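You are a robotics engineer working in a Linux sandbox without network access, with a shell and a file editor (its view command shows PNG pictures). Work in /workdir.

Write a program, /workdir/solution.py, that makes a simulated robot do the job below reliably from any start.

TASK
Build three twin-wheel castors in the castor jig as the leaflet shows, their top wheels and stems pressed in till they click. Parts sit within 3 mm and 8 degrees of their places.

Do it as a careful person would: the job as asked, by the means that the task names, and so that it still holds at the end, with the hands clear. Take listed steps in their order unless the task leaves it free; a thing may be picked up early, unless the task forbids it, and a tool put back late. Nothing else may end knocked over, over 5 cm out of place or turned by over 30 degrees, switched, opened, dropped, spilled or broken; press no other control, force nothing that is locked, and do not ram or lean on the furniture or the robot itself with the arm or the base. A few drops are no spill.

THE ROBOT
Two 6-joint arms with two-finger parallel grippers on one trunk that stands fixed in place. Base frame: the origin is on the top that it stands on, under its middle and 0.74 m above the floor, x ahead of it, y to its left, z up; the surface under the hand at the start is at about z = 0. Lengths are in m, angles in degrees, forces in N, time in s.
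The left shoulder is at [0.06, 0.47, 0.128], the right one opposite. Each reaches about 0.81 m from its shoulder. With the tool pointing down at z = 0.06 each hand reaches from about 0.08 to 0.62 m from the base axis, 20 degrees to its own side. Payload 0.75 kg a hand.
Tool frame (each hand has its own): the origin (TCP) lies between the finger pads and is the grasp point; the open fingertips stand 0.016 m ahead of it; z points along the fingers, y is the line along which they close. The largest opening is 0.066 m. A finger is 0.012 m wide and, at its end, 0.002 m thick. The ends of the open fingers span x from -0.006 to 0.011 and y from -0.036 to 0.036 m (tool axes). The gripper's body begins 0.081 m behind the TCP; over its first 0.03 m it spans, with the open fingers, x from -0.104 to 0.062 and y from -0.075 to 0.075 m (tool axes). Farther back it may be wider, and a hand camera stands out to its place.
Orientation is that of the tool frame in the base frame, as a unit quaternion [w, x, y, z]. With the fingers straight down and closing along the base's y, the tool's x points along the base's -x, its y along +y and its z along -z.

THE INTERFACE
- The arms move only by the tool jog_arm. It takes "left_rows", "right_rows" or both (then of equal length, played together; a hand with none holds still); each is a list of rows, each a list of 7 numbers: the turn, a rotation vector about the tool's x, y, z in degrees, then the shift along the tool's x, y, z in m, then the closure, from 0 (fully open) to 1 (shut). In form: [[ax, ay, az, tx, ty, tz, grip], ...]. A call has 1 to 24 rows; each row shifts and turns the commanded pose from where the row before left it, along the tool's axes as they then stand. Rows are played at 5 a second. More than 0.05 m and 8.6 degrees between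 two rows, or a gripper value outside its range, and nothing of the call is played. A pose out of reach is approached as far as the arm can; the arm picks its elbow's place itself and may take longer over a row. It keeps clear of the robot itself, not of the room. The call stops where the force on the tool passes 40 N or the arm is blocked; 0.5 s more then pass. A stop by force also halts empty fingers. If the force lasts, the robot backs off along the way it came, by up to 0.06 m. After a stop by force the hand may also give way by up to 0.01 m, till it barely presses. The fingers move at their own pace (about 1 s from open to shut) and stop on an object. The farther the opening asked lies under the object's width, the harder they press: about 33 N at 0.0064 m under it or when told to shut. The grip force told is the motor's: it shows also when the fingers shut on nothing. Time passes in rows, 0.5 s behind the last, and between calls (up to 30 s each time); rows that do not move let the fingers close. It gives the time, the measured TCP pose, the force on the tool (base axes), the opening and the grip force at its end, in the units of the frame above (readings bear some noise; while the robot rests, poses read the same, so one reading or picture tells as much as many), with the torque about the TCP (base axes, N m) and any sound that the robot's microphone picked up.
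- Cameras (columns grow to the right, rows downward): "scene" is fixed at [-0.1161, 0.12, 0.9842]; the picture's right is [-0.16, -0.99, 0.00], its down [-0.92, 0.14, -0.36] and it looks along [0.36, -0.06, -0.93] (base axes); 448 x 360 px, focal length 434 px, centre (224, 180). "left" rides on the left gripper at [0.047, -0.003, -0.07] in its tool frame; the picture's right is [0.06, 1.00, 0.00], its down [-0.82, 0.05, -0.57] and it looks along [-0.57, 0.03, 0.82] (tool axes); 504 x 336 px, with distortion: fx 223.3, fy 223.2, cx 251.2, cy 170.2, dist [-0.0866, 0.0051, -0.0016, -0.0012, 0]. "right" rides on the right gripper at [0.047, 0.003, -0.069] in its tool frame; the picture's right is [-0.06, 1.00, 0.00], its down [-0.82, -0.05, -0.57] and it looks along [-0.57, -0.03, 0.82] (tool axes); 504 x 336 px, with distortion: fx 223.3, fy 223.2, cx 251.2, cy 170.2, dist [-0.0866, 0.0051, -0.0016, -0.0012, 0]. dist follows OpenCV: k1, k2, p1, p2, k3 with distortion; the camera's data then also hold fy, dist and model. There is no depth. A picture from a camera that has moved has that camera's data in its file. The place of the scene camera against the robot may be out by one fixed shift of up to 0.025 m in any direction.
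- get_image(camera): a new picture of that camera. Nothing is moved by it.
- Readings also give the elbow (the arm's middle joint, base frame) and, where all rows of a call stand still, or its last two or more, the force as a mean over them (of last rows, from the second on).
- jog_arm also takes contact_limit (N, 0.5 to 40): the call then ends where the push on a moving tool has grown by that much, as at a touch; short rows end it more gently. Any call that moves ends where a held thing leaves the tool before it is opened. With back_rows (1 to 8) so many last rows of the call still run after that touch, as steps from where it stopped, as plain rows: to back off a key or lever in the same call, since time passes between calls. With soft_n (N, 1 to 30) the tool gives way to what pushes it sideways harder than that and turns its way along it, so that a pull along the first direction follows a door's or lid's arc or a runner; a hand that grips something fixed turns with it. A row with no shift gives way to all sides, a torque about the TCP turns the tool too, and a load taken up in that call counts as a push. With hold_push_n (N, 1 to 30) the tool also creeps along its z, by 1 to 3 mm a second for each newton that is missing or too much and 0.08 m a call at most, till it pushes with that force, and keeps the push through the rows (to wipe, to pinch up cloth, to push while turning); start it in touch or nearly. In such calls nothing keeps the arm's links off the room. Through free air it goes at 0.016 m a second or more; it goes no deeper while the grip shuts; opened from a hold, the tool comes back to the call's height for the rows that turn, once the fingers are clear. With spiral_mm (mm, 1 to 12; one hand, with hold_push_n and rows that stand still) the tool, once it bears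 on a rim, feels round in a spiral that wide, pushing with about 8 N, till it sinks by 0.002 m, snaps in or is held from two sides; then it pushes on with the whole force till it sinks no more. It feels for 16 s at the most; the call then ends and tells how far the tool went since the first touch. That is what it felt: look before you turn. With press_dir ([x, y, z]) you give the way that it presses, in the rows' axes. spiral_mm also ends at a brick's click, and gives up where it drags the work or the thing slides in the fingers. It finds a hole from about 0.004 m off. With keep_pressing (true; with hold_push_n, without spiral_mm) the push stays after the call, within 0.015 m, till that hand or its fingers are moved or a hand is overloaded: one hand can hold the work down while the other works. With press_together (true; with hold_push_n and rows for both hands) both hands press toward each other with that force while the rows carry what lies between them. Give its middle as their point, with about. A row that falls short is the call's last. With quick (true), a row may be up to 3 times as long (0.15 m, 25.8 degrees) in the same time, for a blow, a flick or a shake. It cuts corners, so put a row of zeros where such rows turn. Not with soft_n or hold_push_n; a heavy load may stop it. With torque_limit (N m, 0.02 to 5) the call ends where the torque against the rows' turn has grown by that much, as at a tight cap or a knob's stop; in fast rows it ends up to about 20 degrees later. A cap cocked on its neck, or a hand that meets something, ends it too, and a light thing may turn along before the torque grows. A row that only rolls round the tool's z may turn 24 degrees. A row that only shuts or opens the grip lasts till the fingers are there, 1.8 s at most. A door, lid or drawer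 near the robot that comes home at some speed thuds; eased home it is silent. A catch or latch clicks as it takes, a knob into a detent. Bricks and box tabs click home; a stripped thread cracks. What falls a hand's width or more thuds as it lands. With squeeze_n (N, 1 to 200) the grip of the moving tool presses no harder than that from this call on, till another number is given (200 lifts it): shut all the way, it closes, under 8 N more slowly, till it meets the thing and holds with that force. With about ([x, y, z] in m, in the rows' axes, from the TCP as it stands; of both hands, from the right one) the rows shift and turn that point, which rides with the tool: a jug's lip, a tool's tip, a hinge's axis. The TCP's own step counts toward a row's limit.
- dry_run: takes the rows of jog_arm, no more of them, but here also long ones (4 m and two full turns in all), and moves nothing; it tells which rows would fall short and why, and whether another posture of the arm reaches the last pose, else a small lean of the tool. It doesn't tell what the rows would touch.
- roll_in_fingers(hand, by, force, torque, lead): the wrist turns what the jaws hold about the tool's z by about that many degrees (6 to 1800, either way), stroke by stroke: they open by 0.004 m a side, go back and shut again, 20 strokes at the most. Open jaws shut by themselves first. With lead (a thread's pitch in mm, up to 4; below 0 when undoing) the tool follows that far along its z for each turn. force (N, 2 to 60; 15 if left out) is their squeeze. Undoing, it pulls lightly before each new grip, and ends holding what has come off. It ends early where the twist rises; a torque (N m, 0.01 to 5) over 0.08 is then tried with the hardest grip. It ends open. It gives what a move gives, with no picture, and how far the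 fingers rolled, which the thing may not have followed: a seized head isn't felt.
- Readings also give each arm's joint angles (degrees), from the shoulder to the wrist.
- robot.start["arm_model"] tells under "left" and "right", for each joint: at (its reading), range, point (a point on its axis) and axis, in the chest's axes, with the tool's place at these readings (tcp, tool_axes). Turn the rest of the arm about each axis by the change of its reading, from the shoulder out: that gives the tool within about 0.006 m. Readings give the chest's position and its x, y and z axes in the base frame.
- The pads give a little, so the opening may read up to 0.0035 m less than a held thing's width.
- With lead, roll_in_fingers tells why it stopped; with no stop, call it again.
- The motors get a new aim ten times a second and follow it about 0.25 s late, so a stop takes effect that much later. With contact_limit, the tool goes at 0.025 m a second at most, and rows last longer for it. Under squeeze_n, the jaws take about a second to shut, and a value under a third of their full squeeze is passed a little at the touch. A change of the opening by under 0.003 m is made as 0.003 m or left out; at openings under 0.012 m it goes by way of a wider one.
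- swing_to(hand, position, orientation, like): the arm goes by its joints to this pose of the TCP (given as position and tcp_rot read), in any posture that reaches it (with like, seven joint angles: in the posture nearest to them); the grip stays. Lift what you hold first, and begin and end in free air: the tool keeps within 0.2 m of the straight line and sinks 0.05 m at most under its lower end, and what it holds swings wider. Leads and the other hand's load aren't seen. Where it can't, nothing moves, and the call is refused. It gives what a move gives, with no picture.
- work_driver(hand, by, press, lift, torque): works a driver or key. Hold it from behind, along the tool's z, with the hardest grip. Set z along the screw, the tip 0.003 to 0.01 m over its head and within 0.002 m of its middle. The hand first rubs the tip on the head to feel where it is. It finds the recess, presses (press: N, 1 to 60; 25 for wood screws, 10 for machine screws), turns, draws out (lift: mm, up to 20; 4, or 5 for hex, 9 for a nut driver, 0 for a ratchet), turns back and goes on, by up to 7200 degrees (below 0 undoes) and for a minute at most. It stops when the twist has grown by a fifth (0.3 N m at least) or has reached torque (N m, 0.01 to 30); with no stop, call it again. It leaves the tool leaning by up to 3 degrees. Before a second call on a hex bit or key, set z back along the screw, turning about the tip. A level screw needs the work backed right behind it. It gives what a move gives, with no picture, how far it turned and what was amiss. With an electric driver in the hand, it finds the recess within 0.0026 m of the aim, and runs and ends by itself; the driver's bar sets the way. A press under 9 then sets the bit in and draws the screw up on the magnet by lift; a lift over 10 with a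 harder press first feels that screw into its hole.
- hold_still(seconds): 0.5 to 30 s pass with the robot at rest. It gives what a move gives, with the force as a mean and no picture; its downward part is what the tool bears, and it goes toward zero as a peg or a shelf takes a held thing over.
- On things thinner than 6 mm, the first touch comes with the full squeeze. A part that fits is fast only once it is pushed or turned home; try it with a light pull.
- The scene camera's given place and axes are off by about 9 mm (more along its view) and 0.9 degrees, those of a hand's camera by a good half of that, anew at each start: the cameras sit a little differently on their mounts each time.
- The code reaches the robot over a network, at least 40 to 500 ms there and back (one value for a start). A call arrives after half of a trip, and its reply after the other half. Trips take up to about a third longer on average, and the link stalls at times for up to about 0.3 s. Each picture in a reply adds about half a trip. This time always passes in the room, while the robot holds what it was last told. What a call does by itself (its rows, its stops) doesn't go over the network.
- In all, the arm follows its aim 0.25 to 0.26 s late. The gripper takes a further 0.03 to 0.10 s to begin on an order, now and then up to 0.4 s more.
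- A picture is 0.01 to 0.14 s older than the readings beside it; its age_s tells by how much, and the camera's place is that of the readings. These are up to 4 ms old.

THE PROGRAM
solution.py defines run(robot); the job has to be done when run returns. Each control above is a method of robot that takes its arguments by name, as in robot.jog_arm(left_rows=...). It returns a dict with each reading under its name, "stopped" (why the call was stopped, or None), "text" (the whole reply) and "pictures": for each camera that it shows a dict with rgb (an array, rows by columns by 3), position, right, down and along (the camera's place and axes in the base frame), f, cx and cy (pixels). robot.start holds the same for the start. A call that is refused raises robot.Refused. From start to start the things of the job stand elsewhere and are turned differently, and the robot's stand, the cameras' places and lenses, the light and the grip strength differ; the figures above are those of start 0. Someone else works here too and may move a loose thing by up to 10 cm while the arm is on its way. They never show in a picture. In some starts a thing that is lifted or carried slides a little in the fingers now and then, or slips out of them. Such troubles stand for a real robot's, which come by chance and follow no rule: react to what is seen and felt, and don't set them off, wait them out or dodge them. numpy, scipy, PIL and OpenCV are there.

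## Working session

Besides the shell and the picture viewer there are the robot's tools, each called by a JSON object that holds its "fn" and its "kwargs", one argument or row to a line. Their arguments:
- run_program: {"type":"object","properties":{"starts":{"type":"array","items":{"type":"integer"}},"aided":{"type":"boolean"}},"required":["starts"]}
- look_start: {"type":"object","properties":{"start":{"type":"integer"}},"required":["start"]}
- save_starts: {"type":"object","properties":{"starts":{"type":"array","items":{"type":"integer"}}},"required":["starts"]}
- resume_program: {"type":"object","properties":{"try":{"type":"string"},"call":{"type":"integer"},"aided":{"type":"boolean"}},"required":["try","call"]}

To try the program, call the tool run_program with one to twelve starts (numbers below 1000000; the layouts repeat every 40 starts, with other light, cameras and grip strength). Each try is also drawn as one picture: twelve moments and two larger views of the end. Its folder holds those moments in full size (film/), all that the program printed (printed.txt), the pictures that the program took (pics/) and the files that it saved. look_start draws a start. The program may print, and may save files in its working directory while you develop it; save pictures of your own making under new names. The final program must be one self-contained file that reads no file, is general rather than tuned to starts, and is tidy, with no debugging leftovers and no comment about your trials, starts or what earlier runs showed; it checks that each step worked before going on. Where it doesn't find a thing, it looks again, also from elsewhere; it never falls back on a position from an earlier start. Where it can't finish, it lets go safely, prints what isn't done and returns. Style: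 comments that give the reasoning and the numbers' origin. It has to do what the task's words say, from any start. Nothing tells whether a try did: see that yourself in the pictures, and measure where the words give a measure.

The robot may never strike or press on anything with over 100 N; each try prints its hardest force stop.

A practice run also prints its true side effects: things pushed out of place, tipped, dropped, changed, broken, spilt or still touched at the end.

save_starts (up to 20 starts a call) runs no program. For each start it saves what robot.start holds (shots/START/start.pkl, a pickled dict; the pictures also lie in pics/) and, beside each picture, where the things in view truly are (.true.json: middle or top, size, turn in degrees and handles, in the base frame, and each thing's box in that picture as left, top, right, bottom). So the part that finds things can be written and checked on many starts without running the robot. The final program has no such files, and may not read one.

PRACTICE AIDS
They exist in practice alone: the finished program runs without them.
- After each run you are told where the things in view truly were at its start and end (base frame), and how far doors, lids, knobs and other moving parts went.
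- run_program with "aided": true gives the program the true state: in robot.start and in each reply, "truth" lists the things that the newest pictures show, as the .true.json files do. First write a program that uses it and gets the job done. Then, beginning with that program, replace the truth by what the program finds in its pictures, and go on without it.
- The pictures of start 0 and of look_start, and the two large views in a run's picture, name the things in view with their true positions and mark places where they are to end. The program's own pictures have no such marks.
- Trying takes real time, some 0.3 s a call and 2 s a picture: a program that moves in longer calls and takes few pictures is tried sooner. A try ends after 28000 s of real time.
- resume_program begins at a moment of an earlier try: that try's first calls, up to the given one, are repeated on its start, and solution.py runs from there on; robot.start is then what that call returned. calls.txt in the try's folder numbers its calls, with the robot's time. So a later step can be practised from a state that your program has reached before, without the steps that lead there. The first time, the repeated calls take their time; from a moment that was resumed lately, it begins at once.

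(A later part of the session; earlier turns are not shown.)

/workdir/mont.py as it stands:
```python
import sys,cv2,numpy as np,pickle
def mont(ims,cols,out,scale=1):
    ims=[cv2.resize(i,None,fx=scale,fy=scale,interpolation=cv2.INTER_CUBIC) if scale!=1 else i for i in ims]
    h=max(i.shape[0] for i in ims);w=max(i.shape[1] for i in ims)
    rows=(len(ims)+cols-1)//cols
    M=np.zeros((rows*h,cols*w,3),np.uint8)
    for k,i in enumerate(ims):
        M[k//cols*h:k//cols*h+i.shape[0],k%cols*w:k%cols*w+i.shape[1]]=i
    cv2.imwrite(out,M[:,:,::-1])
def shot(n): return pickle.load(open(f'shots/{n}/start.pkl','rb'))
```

View /workdir/v/a.png

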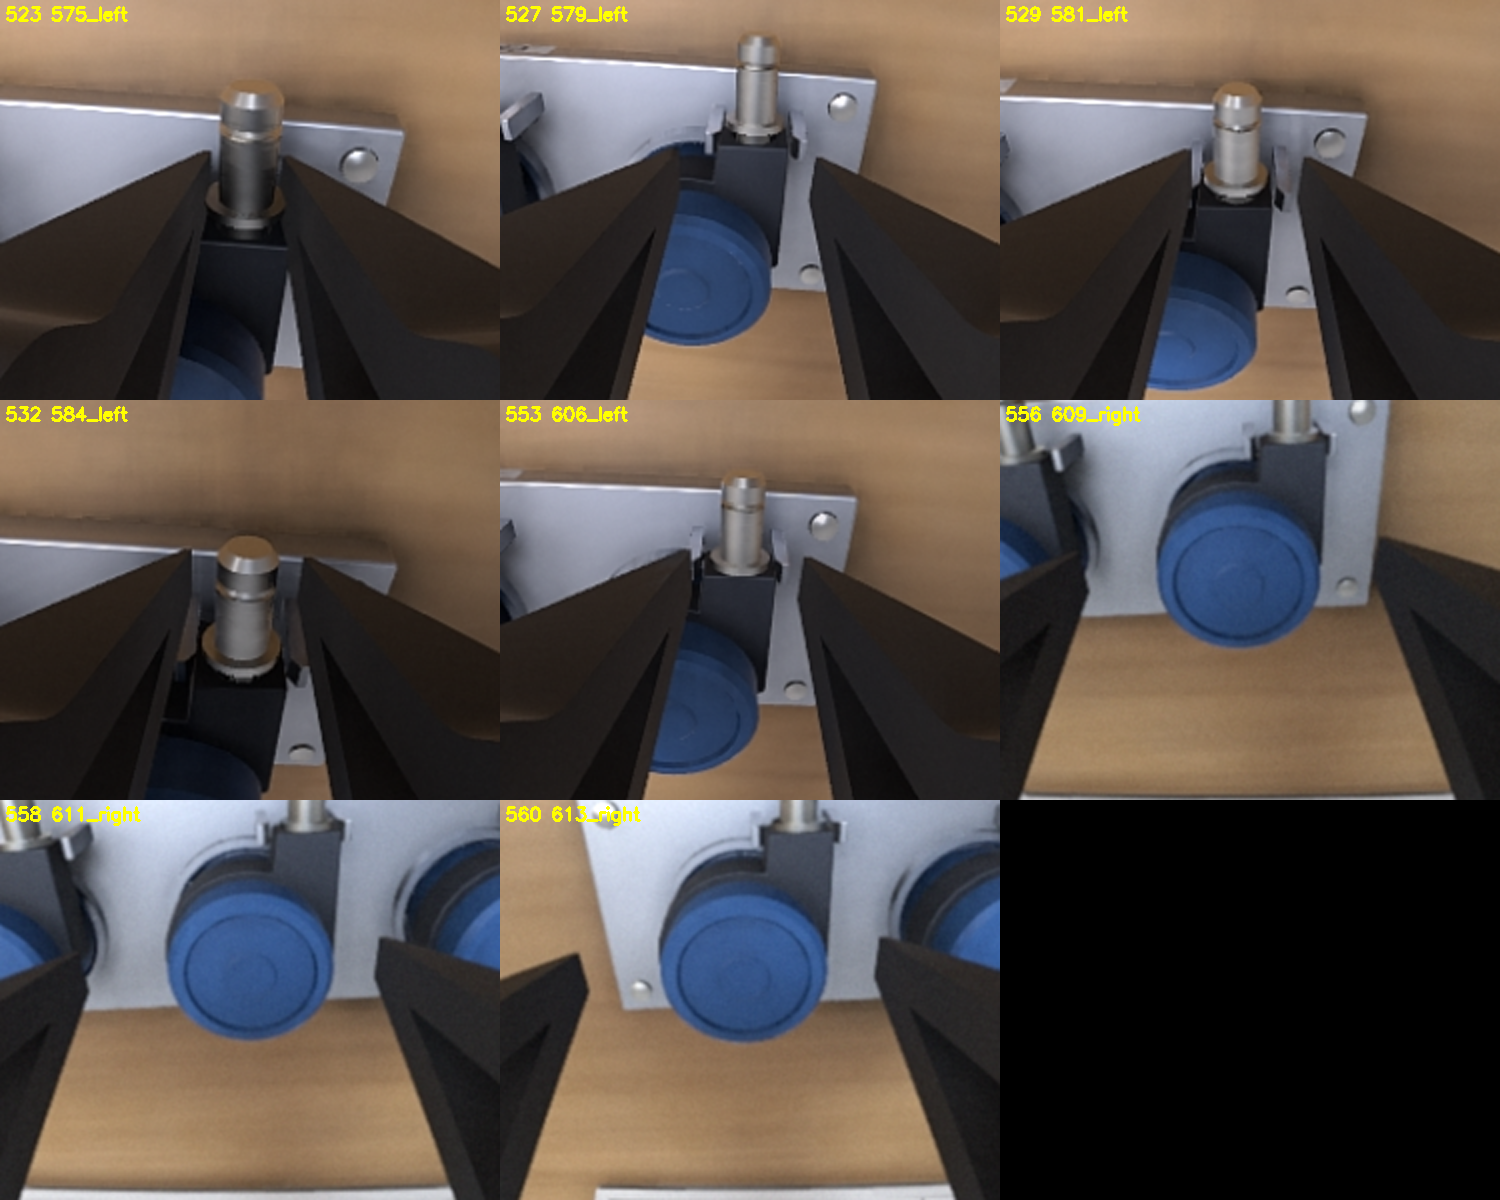

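```bash
cd /workdir && wc -l src/*.py && cat src/j_job.py
```

```text
    80 src/a_geometry.py
   106 src/b_shapes.py
   191 src/c_parts.py
   163 src/d_view.py
    96 src/e_filter.py
   101 src/f_kinematics.py
   424 src/g_world.py
   161 src/h_arm.py
   238 src/i_planner.py
   546 src/j_job.py
  2106 total


# ---------------------------------------------------------------------------------------------
# The job
# ---------------------------------------------------------------------------------------------

# Fingertip x and y, and the camera's yaw and lean, for the left hand; the right one mirrors them. The fingers
# leave a strip of 0.18 m in view, and these strips cover what the arms reach. The yaws tell the wrist's errors.
SURVEY = [(.21, .10, 0, 0), (.25, .12, -90, 0), (.30, .15, -180, 0), (.25, .40, 0, 0), (.36, .28, 0, 0),
          (.13, .22, -180, 10), (.38, .03, 0, 5), (.42, .33, 0, 18)]
HOVER_HEIGHT = .055  # above any loose part


class Seat:
    """A part's place on the part that carries it, the way it comes from, and how far out (mm) it first
    meets that part, is surely past its rim, and needs pressing."""

    def __init__(self, carrier, place, way, entry, sure, free_till=0, patience=3):
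        self.carrier, self.place, self.way, self.patience = carrier, place, way, patience
        self.entry, self.sure, self.free_till = entry * MM, sure * MM, free_till * MM


SEATS = {  # in the leaflet's order
    AXLE_WHEEL: Seat(JIG, pose(Z * PLATE_TOP), Z, 6.5, 2.6),
    BUSH: Seat(AXLE_WHEEL, pose(Z * 14.8 * MM), Z, 27, 11),
    YOKE: Seat(AXLE_WHEEL, pose(Z * 14.8 * MM), Z, 16.5, 6.5),
    SNAP_WHEEL: Seat(AXLE_WHEEL, pose(Z * 31.6 * MM), Z, 10.5, 4.2, 1.2),
    STEM: Seat(YOKE, pose(np.array([-40.5, 18, 8]) * MM, IN_RACK[:3, :3]), -X, 18, 9.5, 6.4, patience=1),
}
MOST_SHIFT, MOST_TURN = 3 * MM, 8 * DEG  # of a fitted part, as the task allows
MOST_STEPS, MOST_REPEATS = 28, 4  # steps, and setbacks of one sort, with no further part fitted


class Castor:
    """A nest and what has been built in it. `parts` also has a stem that lies in its socket unpressed."""

    def __init__(self, name, jig, offset):
        self.name, self.offset, self.parts, self.done = name, offset, {JIG: jig}, set()
        self.unchecked, self.squarings = False, 0

    def witness(self):
        """The uppermost part, whose pose tells for all."""
        return next(self.parts[kind] for kind in (SNAP_WHEEL, YOKE, BUSH, AXLE_WHEEL, JIG) if kind in self.parts)

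    def in_place(self, thing):
        """The measurement may err by a millimetre."""
        return thing.kind.agree(thing.pose(), self.ideal(thing.kind), MOST_SHIFT + MM, MOST_TURN)

    def skewed(self):
        """Whether the stem has used up half of what it may lie to one side. What three nudges haven't mended is left."""
        return STEM in self.done and self.squarings < 3 and abs(self.goal(STEM) - self.ideal(STEM))[1, 3] > MOST_SHIFT / 2

    def in_order(self):
        return all(self.in_place(self.parts[kind]) for kind in self.done) and not self.skewed()

    def take_out(self, kind):
        del self.parts[kind]
        self.done.discard(kind)

    def local(self, kind):
        return shifted(SEATS[kind].place, Y * self.offset * (kind is AXLE_WHEEL))

    def goal(self, kind):
        return self.parts[SEATS[kind].carrier].pose() @ self.local(kind)

    def ideal(self, kind):
        """The part's pose if all that carries it stood in the middle of its play."""
        return self.parts[JIG].pose() if kind is JIG else self.ideal(SEATS[kind].carrier) @ self.local(kind)

    def way(self, kind):
        return self.parts[SEATS[kind].carrier].pose()[:3, :3] @ SEATS[kind].way

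    def nearby(self, kind):
        """What the fingers have to come close to in fitting a part."""
        return [thing for thing in self.parts.values() if thing.kind is not JIG or kind is STEM]


def sagging_stem(gap):
    """How an unpressed stem lies on its yoke: tail down, as far as the socket's 1.5 mm of play lets it."""
    inside = SEATS[STEM].entry - gap
    pivot = pose(Z * (STEM.height - inside / 2))
    return shifted(SEATS[STEM].place, -X * gap) @ pivot @ pose(rotation=turn(-Y * 1.5 * MM / inside)) @ inverse(pivot)


def tolerance(kind, aside, along, way=Z):
    """How closely a hand is steered (mm). The turn of a round part about its axis hardly matters."""
    way = abs(way).round()
    return spread(aside + (along - aside) * way, 1 + 3 * way * (kind.symmetric and (kind is not STEM or way[0] != 0)))


class Insertion:
    """The last stretch of a held part's way. `goal` gives the part's pose at its end as it is now believed to be."""

    def __init__(self, arm, goal, way, spin):
        self.arm, self.thing, self.goal, self.way, self.spin = arm, arm.held, goal, way, spin
        self.aside = np.zeros(3)

    def tool(self, gap):
        return shifted(grasp_of(self.thing).on(self.goal(), self.spin), self.way * gap + self.aside)

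    def nose(self):
        """The point of the part that enters first, in the tool's axes."""
        return apply(self.thing.local.value, Z * self.thing.kind.height * (self.thing.kind is STEM))

    def offset(self):
        return -self.arm.error(self.tool(0), self.nose())[:3]

    def gap(self):
        return self.offset() @ self.way

    def line_up(self, gap):
        self.arm.settle(self.tool(gap), tolerance(self.thing.kind, .8, 1.5, self.way), self.nose())

    def step_to(self, gap, push):
        self.arm.steer(self.tool(gap), tolerance(self.thing.kind, .5, 1, self.way), self.nose(), push)

    def slide(self, end, patience=3, caught=np.inf):
        """Moves the part in by steps till its gap is `end` or it sticks under a light push.

        Before the gap `caught` it must not stray by more than the chamfers take up, or it would shove the castor.
        """
        stalls = 0
        for _ in range(16):
            before = self.gap()
            self.step_to(before - np.clip(before - end + 1.5 * MM, 2 * MM, 5.5 * MM), -self.way * 1.5 * stalls)
            stalls = stalls + 1 if before - self.gap() < MM else 0
            astray = self.gap() > caught and np.linalg.norm(np.cross(self.offset(), self.way)) > 2.1 * MM
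            if self.gap() < end + (1.8 if stalls else .5) * MM or stalls > patience or astray:
                break

    def enter(self, seat):
        """A part that bears on a rim doesn't slide sideways in so soft an arm. So it is drawn back for each
        new aim: three times straight at the place, then all round it."""
        across = unit(np.cross(self.way, Y))
        for spoke in [0 * X] * 3 + list(Shape.spokes(5)):
            self.aside = 1.3 * MM * (spoke[0] * across + spoke[1] * Y)
            self.line_up(seat.entry + 3 * MM)
            self.slide(seat.free_till, seat.patience, max(seat.entry - 6 * MM, seat.entry / 2))
            if self.gap() < seat.sure:
                self.aside = np.zeros(3)
                return True
            self.arm.relax()
            self.arm.move(self.tool(seat.entry + 4 * MM), step=5 * MM)
            if self.thing not in self.arm.look().measured:
                break
        return False

    def press(self, pushes):
        """Pushes harder by steps till the click is heard."""
        for push in pushes:
            self.step_to(self.gap() - MM, push)
            if "snap" in self.arm.heard or "click" in self.arm.heard:
                return True
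            if self.arm.reply["stopped"]:
                break
        return False


class Job:
    def __init__(self, robot):
        self.world = World()
        self.arms = [Arm(robot, side, self.world) for side in ("left", "right")]
        self.planner = Planner(self.world, self.arms)
        self.castors = []
        self.tried = []  # the places that the present search has examined
        self.bound_for = self.taken_from = None  # of the part in hand

    def begin(self):
        for arm in self.arms:
            arm.swing(pose([*(.75 * arm.reading[:2, 3] + .25 * arm.shoulder[:2]), SURVEY_HEIGHT + .02], DOWN))
            arm.move(self.parking(arm))
        self.world.calibrate([sighting for arm in self.arms for sighting in self.sight_jig(arm)])
        for arm in self.arms[::-1]:
            for tool in self.survey(arm)[3:]:
                if self.world.leaflet is None or any(len(self.world.loose(kind)) < 3 for kind in SEATS):
                    self.look_from(arm, tool)
        for stem in self.world.loose(STEM):
            self.world.add_cradle(stem)
        for thing in self.world.things:
            thing.doubtful = False  # nothing has fallen yet
        self.castors = [Castor(name, self.world.jig, offset) for name, offset in zip(("left", "middle", "right"), NESTS)]

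    def build(self):
        """Takes one step after another till nothing is missing and each castor has been seen in its place."""
        fewest = np.inf
        while self.missing() or any(castor.unchecked for castor in self.castors):
            if len(self.missing()) < fewest:
                fewest, steps, setbacks = len(self.missing()), 0, []
            if steps >= MOST_STEPS or any(setbacks.count(setback) >= MOST_REPEATS for setback in setbacks):
                raise Setback("the work does not get on")
            steps += 1
            try:
                self.step()
            except Setback as setback:
                print(f"Setback: {setback}.")
                setbacks.append(str(setback))

    def review(self):
        """Work on one castor may have disturbed another."""
        for castor in self.castors:
            castor.unchecked = True
        self.build()

    def missing(self):
        return [(kind, castor) for kind in SEATS for castor in self.castors if kind not in castor.done]

    def step(self):
        holder = next((arm for arm in self.arms if arm.held), None)
        unchecked = [castor for castor in self.castors if castor.unchecked]
        kind = next((kind for kind, _ in self.missing()), None)
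        castors = [castor for other, castor in self.missing() if other is kind]
        unpressed = [castor for castor in castors if kind in castor.parts]
        if holder:
            ready = holder.held.kind is kind and not holder.held.askew and holder.held.grasp not in RESCUES
            spin = self.planner.spin_to_fit(holder, self.bound_for) if ready else None
            if spin is None:
                self.set_down(holder)
            else:
                self.fit(holder, self.bound_for, spin)
        elif unchecked:
            self.check(unchecked[0])
        elif unpressed:
            self.press_stem(unpressed[0])
        else:
            self.fetch(kind, castors)

    def finish(self):
        for arm in sorted(self.arms, key=lambda arm: not arm.held):
            try:
                if arm.held:
                    self.set_down(arm)
                self.park(arm)
            except Setback as setback:
                print(f"Setback: {setback}.")
        if not self.castors:
            print("Not done: all three castors.")
        for kind, castor in self.missing():
            print(f"Not done: the {kind.name} of the {castor.name} castor.")

    # -- getting about and looking

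    @staticmethod
    def parking(arm):
        return hand_pose([.26, .5 * arm.sign, SURVEY_HEIGHT])

    @staticmethod
    def survey(arm):
        return [hand_pose([x, y * arm.sign, SURVEY_HEIGHT], yaw * arm.sign * DEG, lean * DEG) for x, y, yaw, lean in SURVEY]

    def park(self, arm):
        if np.linalg.norm((arm.tool() - self.parking(arm))[:3, 3]) > .05:
            arm.move(*self.planner.route(arm, self.parking(arm)))

    def travel(self, arm, target):
        self.park(self.arms[arm is self.arms[0]])
        arm.move(*self.planner.route(arm, target))
        if arm.adrift:
            arm.swing(arm.tool())

    def look_from(self, arm, tool):
        arm.closure = 0
        self.travel(arm, tool)
        return arm.look()

    def sight_jig(self, arm):
        sightings = []
        for tool in self.survey(arm):
            if len(sightings) < 3:
                look = self.look_from(arm, tool)
                fit = look.find_jig()
                sightings += [(look, fit)] if fit else []
        if not sightings:
            raise Setback(f"the {arm.side} hand's camera does not find the jig")
        return sightings

    def search(self, kind, count):
        """Looks till so many loose parts are known: where parts have gone missing, then all over the table."""
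        def enough():
            for thing in self.world.loose(kind):
                if thing.doubtful and thing in self.world.things:
                    self.examine(thing)
            return sum(not thing.doubtful for thing in self.world.loose(kind)) >= count

        if enough():
            return
        views = [view for place in self.world.lost_at[:-3:-1] for view in self.planner.views_round(place)]
        views += [(arm, tool) for arm in self.arms for tool in self.survey(arm)]
        for thing in self.world.things:
            if thing.loose and thing.kind is not kind and thing.kind.colour == kind.colour:  # one wheel may pass for the other
                views += self.planner.close_views(thing.middle())[:2]
        for view in views:
            strays = sorted(self.look_from(*view).patches(kind), key=lambda patch: patch.borders_on(WOOD))
            while not enough() and strays:
                place = strays.pop().place
                if all(np.linalg.norm(place - other) > .03 for other in self.tried):
                    self.tried.append(place)
                    self.world.add(kind, kind.placed(place, kind.rests[0][:3, :3]), covariance_of(spread(5, 20)))
            if enough():
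                break
        self.world.lost_at, self.tried = [], []
        if not self.world.loose(kind):
            raise Setback(f"no {kind.name} is to be found")

    def examine(self, thing):
        """Looks closely from all sides to tell how a part lies. A fitted one that shows in its place is left at that."""
        self.world.examined, looks = thing if thing.loose else None, []
        try:
            for view in self.planner.close_views(thing.middle()):
                looks.append(self.look_from(*view))
                if thing in looks[-1].measured:
                    return looks
        except Setback as setback:  # the hand is not to go there again
            print(f"Setback: {setback}.")
        self.world.examined = None
        self.world.relocate(thing, free_pose(thing, looks))
        return looks

    def check(self, castor):
        """A part that has left its place becomes a loose part again, unless it has clicked onto the others."""
        thing, castor.unchecked = castor.witness(), False
        if thing.kind is JIG:
            return
        self.seat(thing, castor, castor.local(thing.kind))  # what was seen tilted has mostly dropped back
        looks = self.examine(thing)
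        found = thing in self.world.things
        if found and castor.in_place(thing):
            if thing.loose:
                self.seat(thing, castor, castor.local(thing.kind))
            swing = looks[0].swing_of(castor.parts[YOKE]) if thing.kind is SNAP_WHEEL else 0
            if abs(swing) > MOST_TURN:
                self.seat(castor.parts[YOKE], castor, castor.local(YOKE) @ pose(rotation=turn(Z * swing)))
                self.straighten(castor, YOKE, 13 * MM)  # over the posts
            elif castor.skewed():
                self.square_up(castor)
        elif found and thing.kind is SNAP_WHEEL:
            self.straighten(castor, SNAP_WHEEL, 4 * MM)
        else:
            self.world.hand_to(thing, None, 0)
            castor.take_out(thing.kind)
            raise Setback(f"the {thing.kind.name} of the {castor.name} castor is not in its place")

    # -- handling parts

    def fetch(self, kind, castors):
        self.search(kind, len(castors))
        thing, self.bound_for, arm, grasp = self.planner.choose(kind, castors)
        self.take_hold(arm, thing, grasp)
        self.taken_from = thing.pose()
        arm.move(shifted(arm.tool(), Z * .025), step=8 * MM)

    def take_hold(self, arm, thing, grasp):
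        kind = thing.kind
        spin = self.planner.best_spin(arm, grasp, thing.pose(), [thing])[1]
        if spin is None:
            raise Setback(f"the {kind.name} is out of reach")

        def tool(raised=0):
            return shifted(grasp.on(thing.pose(), spin), Z * raised)

        def doubt(trouble):
            thing.doubtful = True
            raise Setback(trouble)

        over = apply(thing.pose(), kind.corners)[:, 2].max() + 3 * MM - apply(tool(), TIPS)[2]
        hover = max(HOVER_HEIGHT - apply(tool(), TIPS)[2], over + 8 * MM)
        arm.closure = 1 - grasp.opening / FULL_OPENING
        self.travel(arm, tool(hover))
        if thing not in arm.look().measured or thing.kind is not kind:
            doubt(f"the {kind.name} is not where it was")
        if (self.planner.clearance([tool(), tool(.015)], grasp.opening, [thing]) < 0
                or not arm.reaches(tool(), 5 * DEG) or (abs(arm.error(tool(hover), TIPS)) > spread(20, 20)).any()):
            raise Setback(f"the {kind.name} has to be taken another way")
        arm.move(tool(over), step=.01)
        arm.settle(tool(over), tolerance(kind, 1.5, 4))
        arm.move(tool(4 * MM), step=6 * MM)
        if arm.error(tool(), TIPS)[2] < -11 * MM:
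            doubt(f"the fingers have landed on the {kind.name}")
        arm.settle(tool(), tolerance(kind, 2, 3))
        arm.look()
        if thing not in self.world.things or thing.kind is not kind:
            doubt(f"the {kind.name} is not where it was")
        arm.settle(tool(), tolerance(kind, .6 if kind is STEM else 1, 1))
        if not self.shut_on(arm, thing, grasp, spin):
            doubt(f"the fingers have not closed well on the {kind.name}")
        arm.look()  # against this picture a later slide in the fingers shows

    def shut_on(self, arm, thing, grasp, spin):
        arm.set_opening(0)
        if not -PAD_GIVE - MM < arm.opening - grasp.width < 1.5 * MM:
            arm.set_opening(grasp.opening)
            arm.move(shifted(arm.tool(), Z * .04), step=.01)
            return False
        self.world.hand_to(thing, arm, covariance_of(spread(.7, 1.5)))
        self.world.square_in_fingers(thing, inverse(grasp.on(pose(), spin)))
        if thing.kind is BUSH and thing.local.value[2, 2] > 0:  # the end nearer to the hand is to be its top
            self.world.reverse(thing)
        arm.held, arm.heard, thing.grasp = thing, "", grasp
        return True

    def fit(self, arm, castor, spin):
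        thing, kind, seat = arm.held, arm.held.kind, SEATS[arm.held.kind]
        insertion = Insertion(arm, lambda: castor.goal(kind), castor.way(kind), spin)
        clear = SEATS[BUSH if kind is YOKE else kind].entry + 10 * MM
        self.travel(arm, insertion.tool(clear))
        if (thing not in arm.look().measured or not arm.reaches(insertion.tool(0), 5 * DEG)
                or (abs(arm.error(insertion.tool(clear), TIPS)) > spread(12, 12)).any()):
            thing.askew = True
            raise Setback(f"the {kind.name} has shifted in the fingers")
        if kind is YOKE:  # it passes the pin with 3 mm to spare before it meets the bush
            arm.settle(insertion.tool(clear - 8 * MM), tolerance(kind, 1.5, 3), insertion.nose())
        went_in = insertion.enter(seat)
        if went_in and kind is SNAP_WHEEL:  # push fits take 24 N at the most
            went_in = insertion.press(np.outer(range(4, 33, 4), -Z))
        if went_in and kind is STEM:  # a nose that has missed the socket shoves the light castor aside unfelt
            went_in = not arm.look(learn=False).shows_nose(thing)
        if not went_in:
            thing.askew = True
            arm.relax()
            arm.move(insertion.tool(clear), step=5 * MM)
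            raise Setback(f"the {kind.name} has not gone in")
        if kind is STEM:
            self.leave(arm, castor, sagging_stem(insertion.gap()))
        else:
            castor.done.add(kind)
            self.leave(arm, castor, castor.local(kind))

    def press_stem(self, castor):
        """Fingers on the collar meet the yoke before the stem is home, so it is pressed by its shank.

        The arm with the shorter lever does it: the other's waist would give way farther than the robot allows.
        """
        stem, push = castor.parts[STEM], X - .3 * Y  # towards the axle, so that the yoke doesn't swing round it
        levers = {arm: abs(np.cross(stem.middle() - arm.shoulder, push)[2]) for arm in self.arms}
        arm = min(levers, key=levers.get)
        self.straddle(arm, stem.pose)
        arm.look()
        castor.take_out(STEM)
        castor.unchecked = True
        if not self.shut_on(arm, stem, BY_SHANK, 0):
            if stem.doubtful:
                self.world.lose(stem)
            else:  # it may hang lower than was thought
                stem.doubtful = True
                self.seat(stem, castor, sagging_stem(11 * MM))
            raise Setback("the fingers have missed the stem in its socket")
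        # It is steered by the jig, not by the yoke, since its collar has to pass between the jig's posts.
        insertion = Insertion(arm, lambda: castor.ideal(STEM), -self.world.jig.pose()[:3, 0], 0)
        insertion.line_up(max(insertion.gap(), 3 * MM))
        # First straight, till the nose bears. A harder push would tip the castor over the nest's ring,
        # which lies 17 mm lower and 65 mm ahead, unless it aims at that ring.
        hardest = min(28, WAIST_TORQUE / levers[arm])
        if not insertion.press([*np.outer((1, 2, 4), push), *np.outer(np.linspace(7, hardest, 11), push - .27 * Z)]):
            self.leave(arm, castor, sagging_stem(2 * MM))
            raise Setback("the stem has not clicked")
        castor.done.add(STEM)
        insertion.step_to(insertion.gap(), 5 * push)  # eased off at once, the arm would spring back and tilt the castor
        arm.relax()
        arm.settle(shifted(insertion.tool(insertion.gap()), Z * .5 * MM), spread([2.5, .9, 1.5], [4, 3, 2]), insertion.nose())
        self.leave(arm, castor, castor.local(STEM))

    def straddle(self, arm, stem_pose):
        """Brings the open fingers to both sides of the shank of a stem in the jig, whose pose a function gives."""
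        def tool(raised=0):
            return shifted(BY_SHANK.on(stem_pose(), 0), Z * raised)

        arm.closure = 1 - BY_SHANK.opening / FULL_OPENING
        self.travel(arm, tool(.028))
        arm.look()
        arm.settle(tool(.016), tolerance(STEM, 1.5, 3))
        arm.settle(tool(), tolerance(STEM, .8, 1.2, X))

    def square_up(self, castor):
        """Opening fingers may drag a castor round in its play. Fingers that all but shut on its stem turn it back."""
        castor.squarings += 1
        arm = min(self.arms, key=lambda arm: np.linalg.norm(castor.parts[STEM].middle() - arm.shoulder))
        self.straddle(arm, lambda: shifted(castor.ideal(STEM), -X * 3 * MM))
        arm.set_opening(BY_SHANK.width + .5 * MM)
        self.seat_anew(castor)
        self.let_go(arm)

    def straighten(self, castor, kind, lift):
        """A castor that rides on its nest's ring, or whose yoke has jumped a post, is lifted by a part and put down anew."""
        thing, castor.unchecked = castor.parts[kind], True
        ways = self.planner.ways(kind, thing.pose(), [thing])
        arm, grasp = min(ways, key=ways.get)
        self.take_hold(arm, thing, grasp)
        spin = kind.symmetric * (heading(thing.pose()[:3, 0]) - heading(self.world.jig.pose()[:3, 0]))
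        insertion = Insertion(arm, lambda: castor.ideal(kind), Z, spin)
        try:
            arm.move(shifted(arm.tool(), Z * max(0, lift - insertion.gap())), insertion.tool(lift), step=3 * MM)
            insertion.line_up(lift)
            insertion.slide(0)
        finally:
            self.seat_anew(castor)
            self.let_go(arm)

    def seat_anew(self, castor):
        castor.unchecked = True
        for kind in SEATS:
            if kind in castor.done:
                self.seat(castor.parts[kind], castor, castor.local(kind))

    def seat(self, thing, castor, local):
        castor.parts[thing.kind] = thing
        self.world.seat(thing, castor.parts[SEATS[thing.kind].carrier], local, on_table(local, .4, 1.5 * (thing.kind is YOKE)))
        self.world.belief.loosen(castor.parts[AXLE_WHEEL].local, on_table(pose(), .4, 0))

    def leave(self, arm, castor, local):
        self.seat(arm.held, castor, local)
        castor.unchecked = True
        self.let_go(arm)
        castor.unchecked = castor.witness() not in arm.look().measured or not castor.in_order()

    def set_down(self, arm):
        thing = arm.held
        rest, release = self.planner.resting_place(arm, self.bound_for) or [self.taken_from] * 2
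        insertion = Insertion(arm, lambda: release, Z, 0)
        self.travel(arm, insertion.tool(HOVER_HEIGHT))
        arm.look()
        arm.move(insertion.tool(6 * MM), step=.01)
        insertion.slide(0)
        self.world.seat(thing, None, rest, on_table(rest, 2, 3))
        thing.doubtful = thing.askew or thing.kind is STEM  # it may topple or roll
        self.bound_for.unchecked = thing.askew
        self.let_go(arm)

    @staticmethod
    def let_go(arm):
        arm.held, width = None, arm.opening + PAD_GIVE
        arm.relax()
        arm.set_opening(width + 9.5 * MM)
        if arm.opening < width + 2 * MM:  # fingers that are spread against the jig's posts would stick there
            arm.set_opening(width)
        arm.move(shifted(arm.tool(), Z * .04), step=.01)


def run(robot):
    job = Job(robot)
    try:
        job.begin()
        job.build()
        job.review()
    except (Setback, robot.Refused) as trouble:
        print(f"Giving up: {trouble}.")
    finally:
        job.finish()
```

```bash
cd /workdir && tail -45 runs/040_start1021/calls.txt | tr '\n' ';'; echo; echo; tail -45 runs/040_start1017/calls.txt | tr '\n' ';'; python - <<'E'
import cv2,glob,os
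from mont import mont
ims=[]
for r in ('040_start1021','040_start1017','040_start1012'):
    pics=sorted(glob.glob('runs/'+r+'/pics/*.png'),key=lambda p:int(os.path.basename(p).split('_')[0]))[-3:]
    for p in pics:
        im=cv2.imread(p)[:,:,::-1].copy()
        im=cv2.resize(im[10:210,130:380],None,fx=2,fy=2,interpolation=cv2.INTER_CUBIC)
        cv2.putText(im,r[-4:]+' '+os.path.basename(p)[:-4],(5,390),0,.6,(255,255,0),2);ims.append(im)
mont(ims,3,'v/a.png')
E
```

```text
457 771.3 s jog_arm;458 772.5 s jog_arm;459 773.8 s jog_arm;460 774.2 s get_image;461 775.6 s jog_arm;462 777.3 s jog_arm;463 779.7 s jog_arm;464 780.1 s get_image;465 785.6 s jog_arm;466 790.8 s jog_arm;467 791.0 s get_image;468 792.7 s jog_arm;469 794.0 s jog_arm;470 795.3 s jog_arm;471 796.5 s jog_arm;472 796.8 s get_image;473 798.9 s jog_arm;474 800.1 s jog_arm;475 801.4 s jog_arm;476 802.6 s jog_arm;477 803.9 s jog_arm;478 805.1 s jog_arm;479 806.4 s jog_arm;480 807.6 s jog_arm;481 808.9 s jog_arm;482 810.1 s jog_arm;483 811.3 s jog_arm;484 812.6 s jog_arm;485 813.9 s jog_arm;486 815.1 s jog_arm;487 816.3 s jog_arm;488 817.6 s jog_arm;489 818.9 s jog_arm;490 820.1 s jog_arm;491 821.7 s jog_arm;492 824.2 s jog_arm;493 824.5 s get_image;494 830.0 s jog_arm;495 834.9 s jog_arm;496 835.2 s get_image;497 838.5 s jog_arm;498 838.8 s get_image;499 842.0 s jog_arm;500 842.3 s get_image;501 847.1 s jog_arm;

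504 729.0 s jog_arm;505 729.9 s jog_arm;506 730.0 s get_image;507 731.7 s jog_arm;508 733.0 s jog_arm;509 734.0 s jog_arm;510 735.0 s jog_arm;511 735.9 s jog_arm;512 736.8 s jog_arm;513 737.8 s jog_arm;514 738.7 s jog_arm;515 739.7 s jog_arm;516 740.6 s jog_arm;517 741.6 s jog_arm;518 742.5 s jog_arm;519 743.5 s jog_arm;520 744.4 s jog_arm;521 745.4 s jog_arm;522 746.3 s jog_arm;523 747.2 s jog_arm;524 748.6 s jog_arm;525 750.7 s jog_arm;526 750.8 s get_image;527 753.0 s jog_arm;528 753.1 s get_image;529 755.7 s jog_arm;530 755.7 s get_image;531 757.0 s jog_arm;532 757.9 s jog_arm;533 758.9 s jog_arm;534 759.9 s jog_arm;535 761.3 s jog_arm;536 762.2 s jog_arm;537 763.5 s jog_arm;538 765.9 s jog_arm;539 767.9 s jog_arm;540 767.9 s get_image;541 770.3 s jog_arm;542 770.4 s get_image;543 773.3 s jog_arm;544 773.3 s get_image;545 778.8 s jog_arm;546 783.1 s jog_arm;547 783.2 s get_image;548 788.2 s jog_arm;
```

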